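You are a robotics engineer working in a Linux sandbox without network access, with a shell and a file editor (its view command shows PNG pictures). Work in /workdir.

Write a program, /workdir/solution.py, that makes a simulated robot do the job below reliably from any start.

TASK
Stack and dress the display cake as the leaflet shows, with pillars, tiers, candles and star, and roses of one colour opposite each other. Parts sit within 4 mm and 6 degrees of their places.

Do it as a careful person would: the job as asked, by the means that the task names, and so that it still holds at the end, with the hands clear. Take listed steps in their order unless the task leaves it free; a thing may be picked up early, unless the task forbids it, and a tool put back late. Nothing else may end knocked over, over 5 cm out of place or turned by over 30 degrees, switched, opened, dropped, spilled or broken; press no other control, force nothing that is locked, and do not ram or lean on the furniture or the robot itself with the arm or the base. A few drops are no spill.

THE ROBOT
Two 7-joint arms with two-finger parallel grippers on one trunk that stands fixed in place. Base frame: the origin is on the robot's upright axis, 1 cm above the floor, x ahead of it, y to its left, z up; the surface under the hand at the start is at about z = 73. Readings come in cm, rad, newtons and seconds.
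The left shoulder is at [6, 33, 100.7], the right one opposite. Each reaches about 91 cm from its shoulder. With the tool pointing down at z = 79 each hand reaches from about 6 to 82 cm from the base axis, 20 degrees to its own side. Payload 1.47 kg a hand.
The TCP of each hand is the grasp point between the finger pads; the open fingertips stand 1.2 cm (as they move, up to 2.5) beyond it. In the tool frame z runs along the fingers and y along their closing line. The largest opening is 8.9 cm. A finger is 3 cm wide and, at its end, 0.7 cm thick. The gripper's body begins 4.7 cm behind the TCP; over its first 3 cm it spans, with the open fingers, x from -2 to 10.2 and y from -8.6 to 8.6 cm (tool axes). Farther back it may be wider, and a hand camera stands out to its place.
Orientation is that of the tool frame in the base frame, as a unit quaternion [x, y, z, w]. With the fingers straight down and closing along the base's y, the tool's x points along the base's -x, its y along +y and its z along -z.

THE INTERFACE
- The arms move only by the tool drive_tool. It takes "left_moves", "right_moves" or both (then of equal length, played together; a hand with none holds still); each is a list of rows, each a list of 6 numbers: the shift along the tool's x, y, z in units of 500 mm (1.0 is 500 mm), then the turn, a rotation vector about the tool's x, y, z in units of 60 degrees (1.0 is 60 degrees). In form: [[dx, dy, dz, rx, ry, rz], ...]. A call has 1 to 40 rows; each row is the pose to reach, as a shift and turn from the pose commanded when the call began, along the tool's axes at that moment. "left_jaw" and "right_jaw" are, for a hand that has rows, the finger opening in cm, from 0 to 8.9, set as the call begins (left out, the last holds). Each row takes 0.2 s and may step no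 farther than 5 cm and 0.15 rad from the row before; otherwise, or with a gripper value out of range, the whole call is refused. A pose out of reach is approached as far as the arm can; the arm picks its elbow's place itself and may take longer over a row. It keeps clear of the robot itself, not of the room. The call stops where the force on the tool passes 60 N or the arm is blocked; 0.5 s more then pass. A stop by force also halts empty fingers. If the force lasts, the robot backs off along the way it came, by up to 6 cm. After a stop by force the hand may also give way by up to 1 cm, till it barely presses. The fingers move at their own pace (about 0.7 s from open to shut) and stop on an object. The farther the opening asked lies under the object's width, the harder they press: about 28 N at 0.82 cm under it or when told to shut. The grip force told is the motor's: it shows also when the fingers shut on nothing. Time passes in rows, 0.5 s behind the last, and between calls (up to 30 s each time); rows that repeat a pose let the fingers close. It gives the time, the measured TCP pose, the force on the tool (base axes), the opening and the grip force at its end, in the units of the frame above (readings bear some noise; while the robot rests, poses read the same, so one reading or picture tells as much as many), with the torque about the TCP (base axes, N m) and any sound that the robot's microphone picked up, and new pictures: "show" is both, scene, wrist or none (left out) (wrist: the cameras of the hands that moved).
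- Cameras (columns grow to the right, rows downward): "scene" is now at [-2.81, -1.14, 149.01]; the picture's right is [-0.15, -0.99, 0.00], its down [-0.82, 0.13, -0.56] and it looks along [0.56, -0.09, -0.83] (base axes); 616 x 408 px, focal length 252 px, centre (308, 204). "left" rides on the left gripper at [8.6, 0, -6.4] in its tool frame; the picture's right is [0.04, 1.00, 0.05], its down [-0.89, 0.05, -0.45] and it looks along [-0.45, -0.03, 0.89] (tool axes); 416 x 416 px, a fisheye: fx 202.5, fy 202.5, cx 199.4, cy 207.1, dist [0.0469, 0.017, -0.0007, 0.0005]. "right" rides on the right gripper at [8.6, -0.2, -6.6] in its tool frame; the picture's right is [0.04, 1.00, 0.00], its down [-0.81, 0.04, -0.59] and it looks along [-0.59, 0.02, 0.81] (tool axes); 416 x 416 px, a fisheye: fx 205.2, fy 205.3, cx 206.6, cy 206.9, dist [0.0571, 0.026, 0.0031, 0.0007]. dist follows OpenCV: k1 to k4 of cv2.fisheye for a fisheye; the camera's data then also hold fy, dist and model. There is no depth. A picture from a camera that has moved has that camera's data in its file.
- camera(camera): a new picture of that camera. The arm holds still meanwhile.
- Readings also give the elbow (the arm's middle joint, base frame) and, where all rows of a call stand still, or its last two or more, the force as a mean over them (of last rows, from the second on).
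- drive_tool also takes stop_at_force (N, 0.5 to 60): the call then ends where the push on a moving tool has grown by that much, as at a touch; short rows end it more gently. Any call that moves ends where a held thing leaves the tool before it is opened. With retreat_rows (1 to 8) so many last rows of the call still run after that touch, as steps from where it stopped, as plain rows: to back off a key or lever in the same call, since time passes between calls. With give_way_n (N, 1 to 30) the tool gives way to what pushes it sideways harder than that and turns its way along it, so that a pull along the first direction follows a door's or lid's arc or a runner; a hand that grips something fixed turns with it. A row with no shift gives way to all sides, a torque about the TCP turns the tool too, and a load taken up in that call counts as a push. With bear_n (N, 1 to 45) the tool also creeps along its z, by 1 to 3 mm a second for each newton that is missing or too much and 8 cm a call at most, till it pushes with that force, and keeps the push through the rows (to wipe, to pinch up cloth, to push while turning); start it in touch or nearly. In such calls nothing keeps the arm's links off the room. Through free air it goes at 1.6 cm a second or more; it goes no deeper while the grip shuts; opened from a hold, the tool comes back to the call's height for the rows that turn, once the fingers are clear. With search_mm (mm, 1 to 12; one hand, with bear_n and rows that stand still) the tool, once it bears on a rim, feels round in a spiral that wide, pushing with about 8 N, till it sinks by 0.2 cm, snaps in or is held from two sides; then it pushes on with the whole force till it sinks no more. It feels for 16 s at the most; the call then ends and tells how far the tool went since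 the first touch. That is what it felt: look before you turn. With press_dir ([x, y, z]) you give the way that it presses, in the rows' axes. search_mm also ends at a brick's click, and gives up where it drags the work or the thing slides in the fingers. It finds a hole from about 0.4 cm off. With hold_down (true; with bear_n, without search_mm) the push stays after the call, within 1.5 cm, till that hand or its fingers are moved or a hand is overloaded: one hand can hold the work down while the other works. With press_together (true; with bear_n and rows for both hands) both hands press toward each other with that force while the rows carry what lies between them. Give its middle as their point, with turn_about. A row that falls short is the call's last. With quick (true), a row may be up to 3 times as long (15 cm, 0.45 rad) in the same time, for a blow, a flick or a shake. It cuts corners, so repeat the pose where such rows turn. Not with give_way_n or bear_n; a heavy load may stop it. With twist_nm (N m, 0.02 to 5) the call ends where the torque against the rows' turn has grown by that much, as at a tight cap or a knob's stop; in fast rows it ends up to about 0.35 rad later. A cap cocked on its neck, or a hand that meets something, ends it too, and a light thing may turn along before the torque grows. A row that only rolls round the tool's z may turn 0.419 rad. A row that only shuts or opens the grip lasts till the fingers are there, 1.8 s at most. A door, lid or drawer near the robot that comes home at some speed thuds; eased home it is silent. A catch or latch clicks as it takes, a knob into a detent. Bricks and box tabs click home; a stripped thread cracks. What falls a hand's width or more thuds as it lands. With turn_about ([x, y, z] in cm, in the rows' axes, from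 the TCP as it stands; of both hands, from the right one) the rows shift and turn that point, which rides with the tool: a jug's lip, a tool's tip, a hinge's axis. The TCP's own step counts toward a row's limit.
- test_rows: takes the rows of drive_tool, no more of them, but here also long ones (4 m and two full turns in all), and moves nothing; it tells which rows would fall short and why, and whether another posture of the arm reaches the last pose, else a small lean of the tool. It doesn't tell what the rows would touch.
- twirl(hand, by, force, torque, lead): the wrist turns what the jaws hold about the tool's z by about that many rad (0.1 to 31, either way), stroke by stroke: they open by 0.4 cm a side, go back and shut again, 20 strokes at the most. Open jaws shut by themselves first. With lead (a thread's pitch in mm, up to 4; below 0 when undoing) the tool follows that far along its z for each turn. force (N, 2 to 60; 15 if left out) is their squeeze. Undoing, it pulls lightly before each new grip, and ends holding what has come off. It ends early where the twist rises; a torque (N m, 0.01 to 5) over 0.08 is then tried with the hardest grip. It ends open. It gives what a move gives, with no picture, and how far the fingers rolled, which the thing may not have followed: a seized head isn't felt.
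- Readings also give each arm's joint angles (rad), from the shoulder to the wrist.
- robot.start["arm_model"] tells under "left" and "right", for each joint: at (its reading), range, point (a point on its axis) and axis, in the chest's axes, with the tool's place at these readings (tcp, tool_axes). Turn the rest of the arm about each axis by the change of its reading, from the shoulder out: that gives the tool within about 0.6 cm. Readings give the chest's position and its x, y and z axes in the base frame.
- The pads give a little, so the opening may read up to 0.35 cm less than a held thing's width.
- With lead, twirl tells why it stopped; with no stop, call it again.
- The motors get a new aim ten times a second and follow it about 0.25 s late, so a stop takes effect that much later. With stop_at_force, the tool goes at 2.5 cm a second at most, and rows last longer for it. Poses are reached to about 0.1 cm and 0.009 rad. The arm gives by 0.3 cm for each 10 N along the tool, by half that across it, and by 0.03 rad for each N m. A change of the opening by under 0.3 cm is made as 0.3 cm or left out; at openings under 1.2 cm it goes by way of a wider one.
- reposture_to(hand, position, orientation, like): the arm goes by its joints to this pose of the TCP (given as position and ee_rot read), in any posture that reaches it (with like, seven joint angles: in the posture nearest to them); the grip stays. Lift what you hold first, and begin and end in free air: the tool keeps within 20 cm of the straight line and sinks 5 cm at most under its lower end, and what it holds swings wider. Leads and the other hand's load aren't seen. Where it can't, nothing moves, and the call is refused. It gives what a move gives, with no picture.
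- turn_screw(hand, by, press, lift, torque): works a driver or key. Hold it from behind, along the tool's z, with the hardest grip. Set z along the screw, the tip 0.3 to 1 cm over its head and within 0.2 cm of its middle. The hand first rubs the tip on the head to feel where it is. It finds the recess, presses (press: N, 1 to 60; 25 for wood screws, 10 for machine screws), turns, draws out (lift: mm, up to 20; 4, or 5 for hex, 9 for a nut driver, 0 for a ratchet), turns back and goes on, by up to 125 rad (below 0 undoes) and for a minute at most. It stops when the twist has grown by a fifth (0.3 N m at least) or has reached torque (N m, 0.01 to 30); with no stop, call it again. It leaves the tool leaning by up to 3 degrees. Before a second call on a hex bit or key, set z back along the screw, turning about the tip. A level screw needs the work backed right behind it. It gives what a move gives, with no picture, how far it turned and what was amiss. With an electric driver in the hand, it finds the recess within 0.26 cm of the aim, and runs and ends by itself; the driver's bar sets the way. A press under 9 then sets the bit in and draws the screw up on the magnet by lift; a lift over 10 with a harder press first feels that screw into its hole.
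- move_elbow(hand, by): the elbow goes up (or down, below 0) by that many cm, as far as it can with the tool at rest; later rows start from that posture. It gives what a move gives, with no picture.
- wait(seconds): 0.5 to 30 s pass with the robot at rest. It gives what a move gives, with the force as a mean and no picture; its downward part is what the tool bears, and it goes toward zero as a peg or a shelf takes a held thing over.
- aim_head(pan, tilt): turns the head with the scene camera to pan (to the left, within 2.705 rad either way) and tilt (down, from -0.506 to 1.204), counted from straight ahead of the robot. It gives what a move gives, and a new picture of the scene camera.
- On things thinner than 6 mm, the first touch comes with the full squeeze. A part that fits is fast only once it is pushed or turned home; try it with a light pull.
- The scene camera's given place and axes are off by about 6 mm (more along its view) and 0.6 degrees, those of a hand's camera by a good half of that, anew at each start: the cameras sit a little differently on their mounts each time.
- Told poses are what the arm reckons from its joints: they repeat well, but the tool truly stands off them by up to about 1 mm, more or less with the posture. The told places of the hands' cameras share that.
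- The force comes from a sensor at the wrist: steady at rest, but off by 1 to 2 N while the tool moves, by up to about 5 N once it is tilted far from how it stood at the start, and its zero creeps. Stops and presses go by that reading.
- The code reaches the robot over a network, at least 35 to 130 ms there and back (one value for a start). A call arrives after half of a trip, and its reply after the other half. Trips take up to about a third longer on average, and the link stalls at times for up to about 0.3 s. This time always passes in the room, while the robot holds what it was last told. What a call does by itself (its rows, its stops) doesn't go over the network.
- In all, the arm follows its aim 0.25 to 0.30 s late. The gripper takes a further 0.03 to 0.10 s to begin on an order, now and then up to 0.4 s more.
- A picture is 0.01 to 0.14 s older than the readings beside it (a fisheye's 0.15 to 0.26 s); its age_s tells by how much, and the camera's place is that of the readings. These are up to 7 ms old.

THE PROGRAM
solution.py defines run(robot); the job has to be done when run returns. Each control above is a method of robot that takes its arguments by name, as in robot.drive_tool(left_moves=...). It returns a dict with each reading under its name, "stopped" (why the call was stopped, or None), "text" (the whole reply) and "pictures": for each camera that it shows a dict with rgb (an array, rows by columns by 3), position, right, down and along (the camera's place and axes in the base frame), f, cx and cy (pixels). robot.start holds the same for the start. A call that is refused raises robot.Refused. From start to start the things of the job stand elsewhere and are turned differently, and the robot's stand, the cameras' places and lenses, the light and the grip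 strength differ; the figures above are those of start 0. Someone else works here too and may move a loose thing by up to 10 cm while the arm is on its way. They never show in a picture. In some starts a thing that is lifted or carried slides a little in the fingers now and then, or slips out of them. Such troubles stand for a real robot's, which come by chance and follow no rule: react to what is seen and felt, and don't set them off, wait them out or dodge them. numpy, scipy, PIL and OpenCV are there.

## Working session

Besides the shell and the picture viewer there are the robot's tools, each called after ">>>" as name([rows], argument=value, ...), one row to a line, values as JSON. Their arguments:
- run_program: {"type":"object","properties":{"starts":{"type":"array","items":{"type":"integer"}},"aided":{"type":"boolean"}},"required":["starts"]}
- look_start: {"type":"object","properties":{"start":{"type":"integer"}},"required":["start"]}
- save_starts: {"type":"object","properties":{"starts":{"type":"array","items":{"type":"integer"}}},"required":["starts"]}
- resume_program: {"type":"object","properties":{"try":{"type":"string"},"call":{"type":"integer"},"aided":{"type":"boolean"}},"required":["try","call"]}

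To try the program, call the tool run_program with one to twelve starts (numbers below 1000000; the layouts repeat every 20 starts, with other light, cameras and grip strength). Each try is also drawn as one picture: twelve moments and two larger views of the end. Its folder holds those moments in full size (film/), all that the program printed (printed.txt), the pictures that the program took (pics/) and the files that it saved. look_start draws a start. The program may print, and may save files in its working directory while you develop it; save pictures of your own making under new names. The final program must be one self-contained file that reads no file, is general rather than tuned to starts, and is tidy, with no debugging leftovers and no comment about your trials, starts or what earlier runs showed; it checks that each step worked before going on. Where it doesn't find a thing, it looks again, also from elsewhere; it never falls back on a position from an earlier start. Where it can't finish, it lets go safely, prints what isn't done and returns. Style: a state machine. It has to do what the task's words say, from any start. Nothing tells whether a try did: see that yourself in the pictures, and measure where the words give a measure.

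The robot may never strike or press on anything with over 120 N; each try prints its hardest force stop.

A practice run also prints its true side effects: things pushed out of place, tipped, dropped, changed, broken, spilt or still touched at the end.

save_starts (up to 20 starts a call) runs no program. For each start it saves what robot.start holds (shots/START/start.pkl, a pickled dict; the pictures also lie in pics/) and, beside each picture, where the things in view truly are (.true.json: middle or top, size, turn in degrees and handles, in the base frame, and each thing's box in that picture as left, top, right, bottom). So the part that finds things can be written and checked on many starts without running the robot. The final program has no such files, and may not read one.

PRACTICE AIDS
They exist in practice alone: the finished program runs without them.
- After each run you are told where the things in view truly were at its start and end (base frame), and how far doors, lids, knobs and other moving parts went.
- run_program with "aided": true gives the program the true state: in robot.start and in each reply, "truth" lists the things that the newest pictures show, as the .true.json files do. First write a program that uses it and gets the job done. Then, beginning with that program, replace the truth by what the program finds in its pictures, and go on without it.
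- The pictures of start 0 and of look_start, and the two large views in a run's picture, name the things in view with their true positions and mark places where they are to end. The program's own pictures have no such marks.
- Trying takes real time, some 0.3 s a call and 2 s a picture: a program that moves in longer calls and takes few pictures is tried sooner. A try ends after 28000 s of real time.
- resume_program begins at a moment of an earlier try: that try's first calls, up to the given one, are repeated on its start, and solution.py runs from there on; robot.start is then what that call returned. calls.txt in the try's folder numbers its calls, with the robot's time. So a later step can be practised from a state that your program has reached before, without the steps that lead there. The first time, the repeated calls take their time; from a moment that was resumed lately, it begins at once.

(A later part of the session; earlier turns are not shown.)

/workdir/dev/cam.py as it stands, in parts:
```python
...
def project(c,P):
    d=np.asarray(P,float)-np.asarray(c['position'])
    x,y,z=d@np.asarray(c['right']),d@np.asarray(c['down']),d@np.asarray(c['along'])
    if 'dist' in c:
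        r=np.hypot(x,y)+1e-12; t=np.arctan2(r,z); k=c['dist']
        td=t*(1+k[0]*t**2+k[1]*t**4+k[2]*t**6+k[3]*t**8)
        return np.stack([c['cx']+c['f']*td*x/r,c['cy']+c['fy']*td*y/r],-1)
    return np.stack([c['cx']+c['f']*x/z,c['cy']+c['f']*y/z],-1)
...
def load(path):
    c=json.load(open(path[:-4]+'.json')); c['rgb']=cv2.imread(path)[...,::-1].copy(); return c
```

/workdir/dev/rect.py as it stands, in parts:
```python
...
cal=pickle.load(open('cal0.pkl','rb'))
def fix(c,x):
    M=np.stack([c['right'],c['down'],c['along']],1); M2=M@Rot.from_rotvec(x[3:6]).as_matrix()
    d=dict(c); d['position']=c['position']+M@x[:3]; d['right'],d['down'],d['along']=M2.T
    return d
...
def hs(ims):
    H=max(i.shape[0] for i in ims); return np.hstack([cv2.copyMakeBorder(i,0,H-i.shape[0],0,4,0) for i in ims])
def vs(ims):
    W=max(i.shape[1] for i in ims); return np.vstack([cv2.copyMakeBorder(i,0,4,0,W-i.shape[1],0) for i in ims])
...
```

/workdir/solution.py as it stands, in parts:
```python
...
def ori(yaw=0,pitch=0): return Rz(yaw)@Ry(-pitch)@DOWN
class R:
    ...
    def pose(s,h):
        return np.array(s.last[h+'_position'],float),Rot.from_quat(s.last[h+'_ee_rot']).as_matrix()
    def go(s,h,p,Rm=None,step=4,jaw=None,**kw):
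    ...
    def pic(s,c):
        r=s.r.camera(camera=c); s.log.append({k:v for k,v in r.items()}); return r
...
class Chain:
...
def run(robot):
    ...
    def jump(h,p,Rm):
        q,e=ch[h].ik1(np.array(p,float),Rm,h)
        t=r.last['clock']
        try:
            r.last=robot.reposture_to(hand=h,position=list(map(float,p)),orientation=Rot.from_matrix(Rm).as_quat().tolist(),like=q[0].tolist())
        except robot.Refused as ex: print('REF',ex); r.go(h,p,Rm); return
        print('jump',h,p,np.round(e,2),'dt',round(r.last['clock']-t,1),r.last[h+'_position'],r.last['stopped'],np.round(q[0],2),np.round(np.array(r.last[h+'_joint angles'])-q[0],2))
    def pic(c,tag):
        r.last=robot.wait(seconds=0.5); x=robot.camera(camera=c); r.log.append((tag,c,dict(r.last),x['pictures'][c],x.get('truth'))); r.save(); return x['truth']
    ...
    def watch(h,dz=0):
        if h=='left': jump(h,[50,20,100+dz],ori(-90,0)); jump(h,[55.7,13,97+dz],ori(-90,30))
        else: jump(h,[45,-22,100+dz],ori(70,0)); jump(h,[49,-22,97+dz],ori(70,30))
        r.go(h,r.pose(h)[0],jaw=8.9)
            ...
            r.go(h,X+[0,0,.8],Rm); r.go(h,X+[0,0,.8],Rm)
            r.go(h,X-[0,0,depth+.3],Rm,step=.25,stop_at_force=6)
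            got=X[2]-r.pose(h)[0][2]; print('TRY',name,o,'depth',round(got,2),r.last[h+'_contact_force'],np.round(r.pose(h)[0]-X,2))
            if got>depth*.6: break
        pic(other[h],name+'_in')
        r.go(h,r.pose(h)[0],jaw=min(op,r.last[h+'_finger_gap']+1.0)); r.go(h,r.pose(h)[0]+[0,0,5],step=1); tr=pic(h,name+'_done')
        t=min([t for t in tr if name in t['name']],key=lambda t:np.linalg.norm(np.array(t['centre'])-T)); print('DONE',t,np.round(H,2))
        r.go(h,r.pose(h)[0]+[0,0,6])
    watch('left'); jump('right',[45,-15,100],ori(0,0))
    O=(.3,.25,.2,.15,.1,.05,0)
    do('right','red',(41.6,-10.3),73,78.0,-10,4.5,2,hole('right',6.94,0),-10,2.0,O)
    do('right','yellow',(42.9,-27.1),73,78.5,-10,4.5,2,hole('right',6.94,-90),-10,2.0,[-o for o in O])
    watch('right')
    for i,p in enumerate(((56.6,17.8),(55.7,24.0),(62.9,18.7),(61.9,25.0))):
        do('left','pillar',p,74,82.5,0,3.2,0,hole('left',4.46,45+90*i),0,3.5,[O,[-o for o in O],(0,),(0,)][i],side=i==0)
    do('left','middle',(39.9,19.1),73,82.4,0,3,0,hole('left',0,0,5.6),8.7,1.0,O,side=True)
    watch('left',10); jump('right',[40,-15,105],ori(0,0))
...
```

View /workdir/pics/m.png

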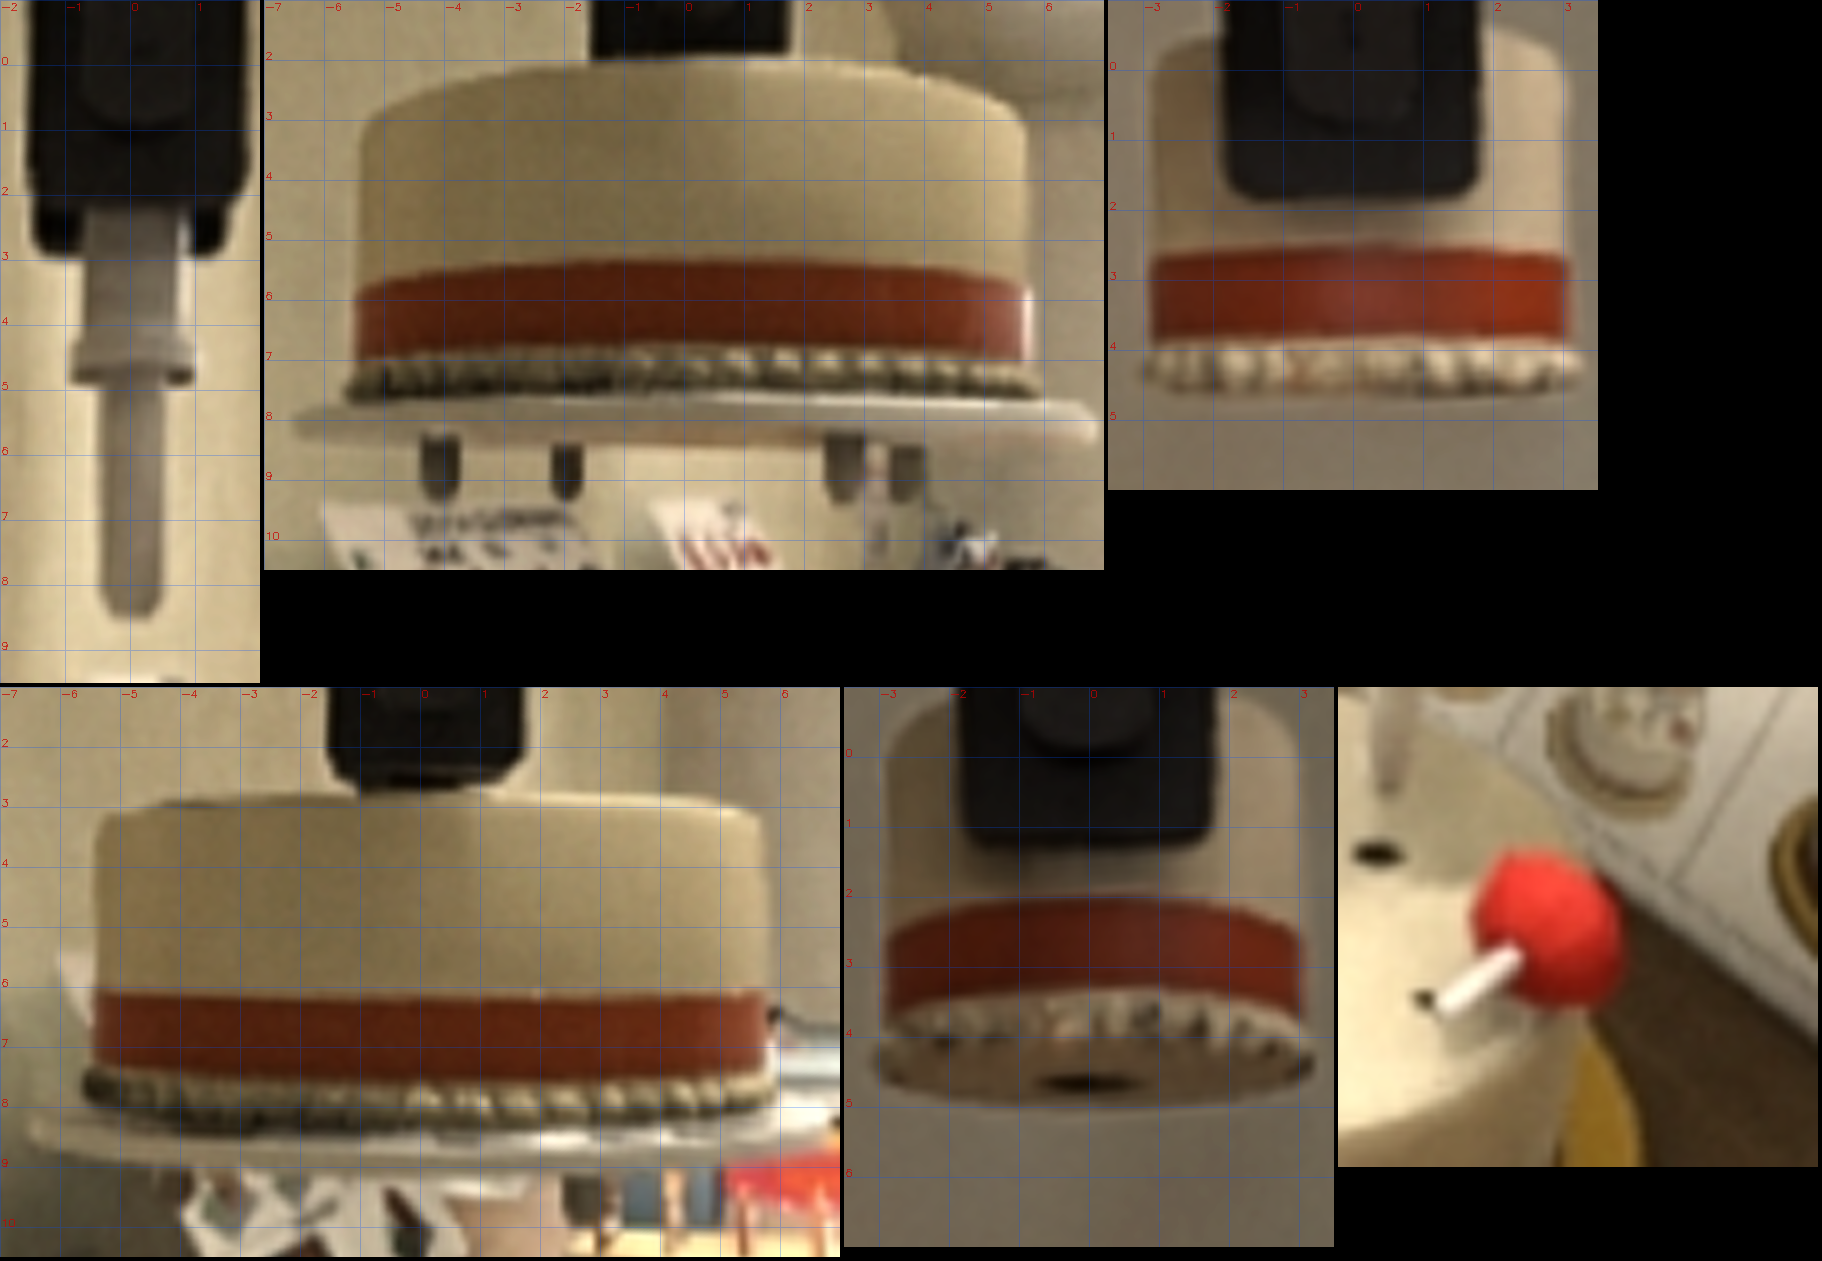

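```bash
cd /workdir; python3 - <<'E'
s=open('solution.py').read()
i=s.index("    watch('left'); jump('right',[45,-15,100]")
s=s[:i]+'''
    def squeeze(h,name,p,z,yaw,op,seq):
        jump(h,[p[0],p[1],z+12],ori(yaw,0)); r.go(h,[p[0],p[1],z+7],jaw=op)
        r.go(h,[p[0],p[1],z],ori(yaw,0),step=1); r.go(h,[p[0],p[1],z],ori(yaw,0))
        for j in seq:
            x=robot.drive_tool(**{h+'_moves':[[0]*6]*3,h+'_jaw':j}); print('SQ',name,j,x[h+'_finger_gap'],x[h+'_finger_force'],[l for l in x['text'].split('\\n') if ':' not in l])
        r.go(h,[p[0],p[1],z],jaw=op); r.go(h,[p[0],p[1],z+5]); pic(h,name); r.go(h,[p[0],p[1],z+13])
    jump('left',[40,28,100],ori(0,0))
    squeeze('right','top',(37.7,-2.3),77.2,0,7.5,[6.3,5.95,5.6,6.5,5.8,5.45,5.1,4.7,4.2,6.5,5.95,5.6,5.3])
    squeeze('right','top45',(37.7,-2.3),77.2,-40,7.5,[6.3,5.95,5.6,5.3,5.0,4.2])
    squeeze('right','rose',(41.6,-10.3),77.0,-10,4.5,[3.1,2.75,2.4,2.0,0])
    squeeze('right','candle',(56.6,-20.9),82.5,-10,2.5,[1.25,.8,.5,0])
    jump('right',[40,-20,100],ori(0,0))
    squeeze('left','dowel',(39.9,19.1),82.4,0,3,[1.6,1.25,.9,.5,0])
    squeeze('left','pillar',(56.6,17.8),82.5,0,3.2,[2.1,1.75,1.4,1.0,0])
    for op in (8.9,7,5,3,1.5):
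        jump('left',[36,6,80],ori(0,0)); r.go('left',[36,6,77],jaw=op); r.go('left',[36,6,73.5],step=.15,stop_at_force=2); print('TIP',op,r.pose('left')[0][2]-73); r.go('left',[36,6,80])
'''
s=s.replace("[36,6,","[29.5,8,")
open('solution.py','w').write(s)
E
```

```text
(no output)
```

>>> run_program(starts=[0], aided=true)

```text
start 0: the program ran to its end; ended at 152 s after 114 calls; force stops 0; side effects: none; picture: runs/006_start0/film.png
truly, at the start (base frame, cm): bottom cake tier middle [55.7, -5.3, 76.9], turned -65.0 degrees; cake pillar middle [55.7, 24.0, 78.6], turned -153.0 degrees; cake pillar middle [61.9, 25.0, 78.6], turned 179.0 degrees; cake pillar middle [56.6, 17.8, 78.6], turned -95.0 degrees; cake pillar middle [62.9, 18.7, 78.6], turned 89.0 degrees; yellow sugar rose middle [42.9, -27.1, 75.0], turned -172.0 degrees; red sugar rose middle [41.6, -10.3, 75.0], turned -150.0 degrees; yellow sugar rose middle [59.3, -34.9, 75.0], turned -92.0 degrees; red sugar rose middle [38.7, -34.6, 75.0], turned 40.0 degrees; middle cake tier middle [39.9, 19.1, 77.6], turned -164.0 degrees; top cake tier middle [37.7, -2.3, 75.5], turned 32.0 degrees; cake candle middle [56.6, -20.9, 78.3], turned -70.0 degrees; cake candle middle [57.5, -26.1, 78.3], turned 109.0 degrees; cake candle middle [62.8, -19.8, 78.3], turned -161.0 degrees; cake candle middle [64.6, -30.2, 78.3], turned -38.0 degrees; star topper middle [63.7, -25.0, 78.4], turned -120.0 degrees
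truly, at the end (base frame, cm): bottom cake tier middle [55.7, -5.3, 76.9], turned -65.0 degrees; cake pillar middle [55.7, 24.0, 78.6], turned -153.0 degrees; cake pillar middle [61.9, 25.0, 78.6], turned 179.0 degrees; cake pillar middle [56.7, 17.8, 78.6], turned -96.0 degrees; cake pillar middle [62.9, 18.7, 78.6], turned 89.0 degrees; yellow sugar rose middle [42.9, -27.1, 75.0], turned -172.0 degrees; red sugar rose middle [41.6, -10.3, 75.0], turned -150.0 degrees; yellow sugar rose middle [59.3, -34.9, 75.0], turned -92.0 degrees; red sugar rose middle [38.7, -34.6, 75.0], turned 40.0 degrees; middle cake tier middle [39.9, 19.1, 77.6], turned -164.0 degrees; top cake tier middle [37.9, -2.4, 75.5], turned 32.0 degrees; cake candle middle [56.6, -20.9, 78.3], turned -70.0 degrees; cake candle middle [57.5, -26.1, 78.3], turned 109.0 degrees; cake candle middle [62.8, -19.8, 78.3], turned -161.0 degrees; cake candle middle [64.6, -30.2, 78.3], turned -38.0 degrees; star topper middle [63.7, -25.0, 78.4], turned -120.0 degrees
9.5  8.  80. ] -> [29.38, 8.04, 79.98] [0.0, 1.0, -0.001, 0.0] None [0.2, 0.1, 0.1] 7.0 0.0 [0.757, -0.089, 0.063, 2.704, 0.014, 0.525, -2.335]
jump left [29.5, 8, 80] [0.] dt 0.9 [29.49, 8.05, 79.98] None [ 0.82 -0.09 -0.    2.7  -0.    0.53 -2.32] [-0.06 -0.    0.06  0.    0.01 -0.   -0.01]
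left [29.5  8.  77. ] -> [29.56, 7.97, 77.03] [0.0, 1.0, -0.001, 0.0] None [0.3, 0.1, 0.2] 5.0 0.1 [0.752, 0.019, 0.063, 2.705, 0.0, 0.415, -2.328]
left [29.5  8.  73.5] -> [29.5, 7.95, 75.33] [0.0, 1.0, 0.0, 0.0] stopped in row 14 (left hand): the force on the tool changed by as much as was asked; the commanded pose now lies on the row's line, as far along as the tool got [0.2, 0.0, 0.4] 5.0 0.0 [0.75, 0.082, 0.065, 2.707, -0.012, 0.353, -2.318]
TIP 5 2.3299999999999983
left [29.5  8.  80. ] -> [29.43, 8.07, 79.98] [0.0, 1.0, -0.001, 0.0] None [0.2, 0.0, -0.1] 5.0 0.0 [0.745, -0.087, 0.073, 2.702, 0.016, 0.525, -2.339]
jump left [29.5, 8, 80] [0.] dt 0.9 [29.45, 8.05, 79.97] None [ 0.82 -0.09 -0.    2.7  -0.    0.53 -2.32] [-0.07 -0.    0.07  0.    0.02 -0.   -0.01]
left [29.5  8.  77. ] -> [29.58, 8.0, 77.04] [0.001, 1.0, 0.0, -0.001] None [0.1, 0.2, 0.0] 2.99 0.1 [0.74, 0.019, 0.075, 2.705, 0.0, 0.419, -2.328]
left [29.5  8.  73.5] -> [29.57, 7.95, 75.54] [0.0, 1.0, 0.0, -0.001] stopped in row 12 (left hand): the force on the tool changed by as much as was asked; the commanded pose now lies on the row's line, as far along as the tool got [0.3, -0.2, 0.3] 2.99 0.1 [0.738, 0.075, 0.075, 2.705, -0.012, 0.361, -2.318]
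TIP 3 2.5400000000000063
left [29.5  8.  80. ] -> [29.44, 8.06, 79.99] [0.0, 1.0, -0.001, 0.0] None [0.1, 0.1, 0.1] 2.99 0.0 [0.735, -0.089, 0.084, 2.702, 0.017, 0.527, -2.34]
jump left [29.5, 8, 80] [0.] dt 0.9 [29.48, 8.04, 79.98] None [ 0.82 -0.09 -0.    2.7  -0.    0.53 -2.32] [-0.08 -0.    0.08  0.    0.02 -0.   -0.02]
left [29.5  8.  77. ] -> [29.52, 7.98, 76.99] [0.0, 1.0, -0.001, -0.001] None [0.0, 0.0, 0.3] 1.5 0.1 [0.73, 0.021, 0.086, 2.707, 0.0, 0.415, -2.327]
left [29.5  8.  73.5] -> [29.53, 7.94, 75.58] [0.0, 1.0, -0.001, -0.001] stopped in row 12 (left hand): the force on the tool changed by as much as was asked; the commanded pose now lies on the row's line, as far along as the tool got [0.2, 0.0, 0.5] 1.5 0.1 [0.728, 0.073, 0.086, 2.705, -0.014, 0.361, -2.316]
TIP 1.5 2.5799999999999983
left [29.5  8.  80. ] -> [29.43, 8.11, 79.94] [0.0, 1.0, -0.001, -0.001] None [0.0, -0.1, -0.2] 1.5 0.0 [0.724, -0.087, 0.094, 2.704, 0.019, 0.525, -2.34]
```

```bash
cd /workdir; grep -E "^(SQ|TIP|REF)" runs/006_start0/printed.txt | tr '\n' ';'
```

```text
SQ top 6.3 6.29 0.1 [];SQ top 5.95 5.98 0.1 [];SQ top 5.6 5.71 3.0 [];SQ top 6.5 6.53 0.1 [];SQ top 5.8 5.85 0.4 [];SQ top 5.45 5.68 4.7 [];SQ top 5.1 5.44 10.2 [];SQ top 4.7 5.24 16.6 [];SQ top 4.2 5.13 23.6 [];SQ top 6.5 6.53 0.1 [];SQ top 5.95 5.92 0.2 [];SQ top 5.6 5.71 3.1 [];SQ top 5.3 5.58 6.2 [];SQ top45 6.3 6.32 0.1 [];SQ top45 5.95 5.92 0.2 [];SQ top45 5.6 5.71 3.2 [];SQ top45 5.3 5.51 7.3 [];SQ top45 5.0 5.37 12.0 [];SQ top45 4.2 5.07 25.3 [];SQ rose 3.1 3.13 0.0 [];SQ rose 2.75 2.89 2.5 [];SQ rose 2.4 2.89 17.1 [];SQ rose 2.0 2.89 21.5 [];SQ rose 0 2.89 26.9 [];SQ candle 1.25 1.19 0.0 [];SQ candle 0.8 0.95 19.7 [];SQ candle 0.5 0.95 20.0 [];SQ candle 0 0.95 20.0 [];SQ dowel 1.6 1.56 0.1 [];SQ dowel 1.25 1.22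 0.0 [];SQ dowel 0.9 1.12 8.2 [];SQ dowel 0.5 0.99 14.2 [];SQ dowel 0 0.92 25.8 [];SQ pillar 2.1 2.07 0.0 [];SQ pillar 1.75 1.84 1.3 [];SQ pillar 1.4 1.84 17.5 [];SQ pillar 1.0 1.8 27.6 [];SQ pillar 0 1.8 28.2 [];TIP 8.9 1.269999999999996;TIP 7 1.9300000000000068;TIP 5 2.3299999999999983;TIP 3 2.5400000000000063;TIP 1.5 2.5799999999999983;
```

```bash
mkdir -p /workdir/src; cd /workdir/src; cat > 00_head.py <<'E'
"""Stack and dress the display cake as its leaflet shows.

A state machine (class Job) surveys the table, calibrates both hand cameras on the holes of the
bottom tier and reads the leaflet. For each seat, in the leaflet's order, it then locates, grasps,
carries, aims, inserts, releases and verifies one part.

Lengths are in cm. Poses are 4x4 matrices in the base frame. A part's own frame has its origin at
the foot and z along the axis. Shapes are given at nominal size; the kit's scale is measured.
"""
import itertools
from dataclasses import dataclass
from enum import Enum, auto

import cv2
import numpy as np
from scipy.optimize import least_squares
from scipy.spatial.transform import Rotation

UP = np.array([0.0, 0.0, 1.0])


class Trouble(Exception):
    """A step did not work out."""


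# ---------------------------------------------------------------------------------- geometry

def unit(v):
    return v / (np.linalg.norm(v, axis=-1, keepdims=True) + 1e-12)


def pose(position=(0, 0, 0), rotation=np.eye(3)):
    result = np.eye(4)
    result[:3, :3], result[:3, 3] = rotation, position
    return result


def turn(axis, degrees):
    """The pose that turns about the x, y or z axis."""
    i, j = {"x": (1, 2), "y": (2, 0), "z": (0, 1)}[axis]
    result = np.eye(4)
    result[i, i] = result[j, j] = np.cos(np.radians(degrees))
    result[j, i] = np.sin(np.radians(degrees))
    result[i, j] = -result[j, i]
    return result


def twist(vector):
    """The pose for a shift (first three numbers) and a rotation vector (last three)."""
    return pose(vector[:3], Rotation.from_rotvec(vector[3:]).as_matrix())


def raised(poses, height):
    return pose(UP * height) @ poses


def apply(poses, points):
    """Points (n, 3) moved by one pose, or by each of many."""
    return points @ np.swapaxes(poses[..., :3, :3], -1, -2) + poses[..., None, :3, 3]


def heading(frame):
    return np.degrees(np.arctan2(frame[1, 0], frame[0, 0]))


def lean(frame):
    return np.degrees(np.arccos(np.clip(frame[2, 2], -1, 1)))


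def wrapped(angle, period=360):
    return (angle + period / 2) % period - period / 2


def ring(radius, count, height=0.0, first=0.0):
    angles = np.radians(first) + np.arange(count) * 2 * np.pi / count
    return np.stack([radius * np.cos(angles), radius * np.sin(angles), np.full(count, height)], 1)


def span(reach, step):
    count = int(round(reach / step))
    return np.arange(-count, count + 1) * step


E
cat > 20_shapes.py <<'E'
# ------------------------------------------------------------------------------------ shapes

@dataclass(frozen=True)
class Kind:
    """What is known of one kind of part, at nominal size."""
    profile: tuple          # (radius, height, paint of the stretch that begins here), foot first
    holes: tuple = ()       # (ring radius, count, first angle, hole radius) in the deck
    deck: float = 0.0       # height of the face that carries other parts
    body: float = 0.0       # height of the middle of what is seen
    peg: float = 0.0        # how far it sinks into, or onto, its seat
    grip: float = 0.0       # height at which the pads take it
    width: float = 0.0      # its width there
    period: int = 0         # degrees after which it looks the same; 0 if it is round


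def rose(paint):
    return Kind(((0.12, 0, "white"), (0.21, 0.25, "white"), (0.21, 1.8, paint), (0.6, 1.85, paint),
                 (1.15, 2.3, paint), (1.4, 2.9, paint), (1.0, 3.4, paint), (0.4, 3.7, paint)),
                body=2.8, peg=1.8, grip=2.85, width=2.8)


KINDS = {
    "bottom tier": Kind(((10.5, 0, "gold"), (10.5, 0.4, "gold"), (8.9, 0.4, None), (8.55, 1.05, "ribbon"),
                         (8.55, 2.4, "cream"), (8.5, 7.0, "cream"), (8.38, 7.28, "cream"), (8.1, 7.4, "cream")),
                        holes=((6.6, 4, 0, 0.25), (4.243, 4, 45, 0.51)), deck=7.4, body=7.4, period=90),
    "middle tier": Kind(((6.2, 1.0, "white"), (6.2, 1.4, "white"), (5.55, 1.4, None), (5.25, 2.05, "ribbon"),
                         (5.25, 3.05, "cream"), (5.2, 5.6, "cream"), (5.08, 5.88, "cream"), (4.8, 6.0, "cream"),
                         (0.6, 6.0, "wood"), (0.6, 8.4, "wood"), (0.42, 8.6, "wood")),
                        holes=((4.1, 4, 0, 0.25),), deck=6.0, body=6.0, peg=1.0, grip=7.3, width=1.17, period=90),
    "top tier": Kind(((3.05, 0.1, None), (2.85, 0.6, "ribbon"), (2.85, 1.65, "cream"), (2.8, 4.2, "cream"),
                      (2.68, 4.48, "cream"), (2.4, 4.6, "cream")),
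                     holes=((0, 1, 0, 0.27),), deck=4.6, body=3.0, peg=2.6, grip=2.8, width=5.6),
    "pillar": Kind(((0.3, 0, "white"), (0.47, 0.35, "white"), (0.47, 3.5, "white"), (0.95, 3.5, "white"),
                    (0.95, 3.8, "white"), (0.72, 4.15, "white"), (0.68, 7.6, "white"), (0.9, 8.1, "white"),
                    (0.9, 8.7, "white")),
                   holes=((0, 1, 0, 0.48),), deck=8.7, body=6.5, peg=3.5, grip=7.6, width=1.75),
    "candle": Kind(((0.12, 0, "gold"), (0.21, 0.25, "gold"), (0.21, 1.8, "gold"), (0.4, 1.8, "gold"),
                    (0.66, 2.15, "gold"), (0.68, 2.6, "gold"), (0.45, 2.6, "wax"), (0.45, 7.45, "wax"),
                    (0.2, 7.8, "wax")),
                   body=5.2, peg=1.8, grip=7.0, width=0.9),
    "star": Kind(((0.12, 0, "gold"), (0.22, 0.25, "gold"), (0.22, 1.5, "gold"), (0.6, 1.5, "gold"),
                  (0.6, 1.7, "gold"), (0.22, 1.7, "gold"), (0.22, 4.5, "gold")),
                 body=5.5, peg=1.5, grip=5.7, width=0.6, period=180),
    "red rose": rose("red"),
    "yellow rose": rose("yellow"),
}
STAR_RADII, STAR_THICKNESS, WICK = (2.4, 1.05), 0.6, 0.6


class Shape:
    """The edges that a part can show in a picture, and the solid by which it hides things."""

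    def __init__(self, name, scale):
        kind = KINDS[name]
        self.name, self.scale, self.period = name, scale, kind.period
        self.deck, self.body, self.peg, self.grip, self.width = (
            scale * value for value in (kind.deck, kind.body, kind.peg, kind.grip, kind.width))
        self.holes = [(point * scale, radius * scale) for reach, count, first, radius in kind.holes
                      for point in ring(reach, count, kind.deck, first)]
        self.profile = scale * np.array([point[:2] for point in kind.profile])
        self.radius, self.height = self.profile.max(0)
        self.drums = [(min(a[0], b[0]), a[1], b[1]) for a, b in zip(self.profile, self.profile[1:]) if b[1] > a[1]]
        edges = self.turned_edges([point[2] for point in kind.profile])
        for centre, radius in self.holes:
            edges += [(centre + radius * out, np.cross(UP, out) * radius * np.pi / 8, UP, UP, -out, True, "hole")
                      for out in ring(1, 16)]
        self.plate = None
        if name == "star":
            edges += self.plate_edges()
        if name == "candle":
            self.height += WICK * scale
        (self.points, self.tangents, self.face_a, self.face_b, self.outward, self.marked,
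         self.paints) = map(np.array, zip(*edges))

    def turned_edges(self, paints):
        """Rims and side lines: (point, tangent, both faces' normals, outward, always seen, paint)."""
        count = 120 if self.radius > 4 else 48
        spokes = ring(1, count)
        corners = np.vstack([(0, self.profile[0, 1]), self.profile, (0, self.height)])
        paints = paints[:1] + paints
        normals = unit(np.diff(corners, axis=0)[:, ::-1] * (1, -1))
        edges = []
        for i, (radius, height) in enumerate(self.profile):
            marked = paints[i] != paints[i + 1] and paints[i] is not None
            if paints[i + 1] is not None and paints[i] is not None:
                for out in spokes:
                    a, b = (n[0] * out + n[1] * UP for n in normals[i:i + 2])
                    away = normals[i + 1, 1] * out - normals[i + 1, 0] * UP if marked else a + b
                    edges.append((radius * out + height * UP, np.cross(UP, out) * radius * 2 * np.pi / count,
                                  a, b, away, marked, paints[i + 1]))
        sides = list(zip(spokes, ring(1, count, 0, -180 / count), ring(1, count, 0, 180 / count)))
        for low, high, normal, paint in zip(corners, corners[1:], normals, paints):
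            pieces = int(np.ceil((high[1] - low[1]) / 0.25)) if paint else 0
            for piece in range(pieces):
                step = (high - low) / pieces
                radius, height = low + step * (piece + 0.5)
                edges += [(radius * out + height * UP, step[0] * out + step[1] * UP,
                           normal[0] * a + normal[1] * UP, normal[0] * b + normal[1] * UP, out, False, paint)
                          for out, a, b in sides]
        return edges

    def plate_edges(self):
        """The outline of the star's plate, which lies in the part's x-z plane."""
        flat = ring(1, 10, 0, 90)[:, :2] * np.tile(STAR_RADII, 5)[:, None] * self.scale
        self.plate = np.stack([flat[:, 0], np.zeros(10), flat[:, 1] + self.body], 1)
        self.radius, _, self.height = self.plate.max(0)
        across = np.array([0, STAR_THICKNESS * self.scale / 2, 0])
        sides = np.roll(self.plate, -1, 0) - self.plate
        normals = unit(np.cross(across, sides))
        edges = []
        for i, (corner, side, normal) in enumerate(zip(self.plate, sides, normals)):
            for sign in (-1, 1):
                face = unit(sign * across)
                edges += [(corner + share * side + sign * across, side / 6, face, normal, face + normal, False, "gold")
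                          for share in (np.arange(6) + 0.5) / 6]
                if i % 2 == 0:
                    edges.append((corner + sign * across / 2, across, normals[i - 1], normal,
                                  normals[i - 1] + normal, False, "gold"))
        return edges

    def hides(self, points, eye, grow):
        """Which points the solid, grown by a margin, hides from the eye (all in the part's frame)."""
        rays = eye - points
        rise = np.where(np.abs(rays[:, 2]) < 1e-9, 1e-9, rays[:, 2])
        nearest = -(points[:, :2] * rays[:, :2]).sum(1) / ((rays[:, :2] ** 2).sum(1) + 1e-12)
        hidden = np.zeros(len(points), bool)
        for radius, low, high in self.drums:
            ends = np.sort([(low - grow - points[:, 2]) / rise, (high + grow - points[:, 2]) / rise], 0).clip(0, 1)
            closest = points[:, :2] + nearest.clip(*ends)[:, None] * rays[:, :2]
            hidden |= (ends[1] > ends[0]) & (np.linalg.norm(closest, axis=1) < radius + grow)
        if self.plate is not None:
            outer, inner = np.multiply(STAR_RADII, self.scale)
            middle = ((UP * self.body - points) * unit(rays)).sum(1)
            steps = np.maximum(middle[:, None] + span(outer, 0.12), 0)
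            trace = points[:, None] + steps[..., None] * unit(rays)[:, None] - UP * self.body
            off_tip = np.abs(wrapped(np.arctan2(trace[..., 0], trace[..., 2]), 0.4 * np.pi))
            rim = outer * inner * np.sin(np.pi / 5) / (outer * np.sin(off_tip) + inner * np.sin(np.pi / 5 - off_tip))
            hidden |= ((np.hypot(trace[..., 0], trace[..., 2]) < rim + grow)
                       & (np.abs(trace[..., 1]) < STAR_THICKNESS * self.scale / 2 + grow)).any(1)
        return hidden

    def contour(self, eye):
        """Indices of the edges seen from the eye (in the part's frame)."""
        sight = eye - self.points
        front_a, front_b = (sight * self.face_a).sum(1) > 0, (sight * self.face_b).sum(1) > 0
        seen = np.flatnonzero(np.where(self.marked, front_b, front_a != front_b))
        return seen[~self.hides(self.points[seen], eye, -0.02)]


E
cd ../dev; cat > t5.py <<'E'
from rect import *
import cam as CM
exec(open('../src/00_head.py').read()); exec(open('../src/20_shapes.py').read())
NAMES={'bottom cake tier':'bottom tier','middle cake tier':'middle tier','top cake tier':'top tier','cake pillar':'pillar','cake candle':'candle','star topper':'star','red sugar rose':'red rose','yellow sugar rose':'yellow rose'}
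S={n:Shape(n,1.051) for n in KINDS}
A=pickle.load(open('../runs/004_start0/log.pkl','rb'));B=pickle.load(open('../runs/005_start0/log.pkl','rb'))
def ov(c,name,P,size=450):
    c=dict(c)
    sh=S[name]; i=sh.contour((np.linalg.inv(P)@np.r_[c['position'],1])[:3]); uv=CM.project(c,apply(P,sh.points[i]))
    m=(uv.max(0)+uv.min(0))/2; w=(uv.max(0)-uv.min(0)).max()*.55+4; k=size/2/w
    im=cv2.warpAffine(c['rgb'][...,::-1].copy(),np.array([[-k,0,size/2+k*m[0]],[0,-k,size/2+k*m[1]]]),(size,size),flags=cv2.INTER_CUBIC)
    im=(255*(im/255)**.7).astype(np.uint8)
    for p in size/2-k*(uv-m): cv2.circle(im,tuple(np.round(p).astype(int)),1,(0,255,0),-1)
    return im
def f(e): return fix(e[3],cal[e[1]])
def ld(n): 
    c=load(f'../runs/003_start0/pics/{n}.png'); c['position']=np.array(c['position']); return fix(c,cal[n[4:]])
def T(x,y,z,a=0): return pose((x,y,z))@turn('z',a)
z=73.04
ims=[ov(f(B[4]),'bottom tier',T(55.72,-5.24,z,-65.3)),ov(ld('038_right'),'bottom tier',T(55.7,-5.2,z,-65.3)),ov(ld('043_left'),'middle tier',T(39.9,19.1,z,-164)),ov(f(B[44]),'middle tier',T(39.9,19.1,z,-164)),
ov(f(A[42]),'top tier',T(37.73,-2.25,z)),ov(f(A[43]),'top tier',T(37.73,-2.25,z)),ov(f(B[14]),'pillar',T(56.6,17.8,74)),ov(ld('046_left'),'pillar',T(62.9,18.7,74)),
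ov(f(A[50]),'candle',T(56.6,-20.87,73.88)),ov(f(A[55]),'star',T(63.7,-25,74.2,-120)),ov(ld('031_right'),'star',T(63.7,-25,74.2,-120)),ov(f(A[36]),'red rose',T(41.6,-10.3,z)),
ov(ld('028_right'),'red rose',T(42.9,-27.05,z)),ov(ld('028_right'),'red rose',T(38.7,-34.55,z)),ov(ld('026_right'),'red rose',T(42.9,-27.05,z)),ov(f(A[34]),'red rose',T(41.6,-10.3,z))]
cv2.imwrite('../pics/m.png',vs([hs(ims[i:i+4]) for i in range(0,16,4)]))
E
python3 t5.py
```

```text
(no output)
```

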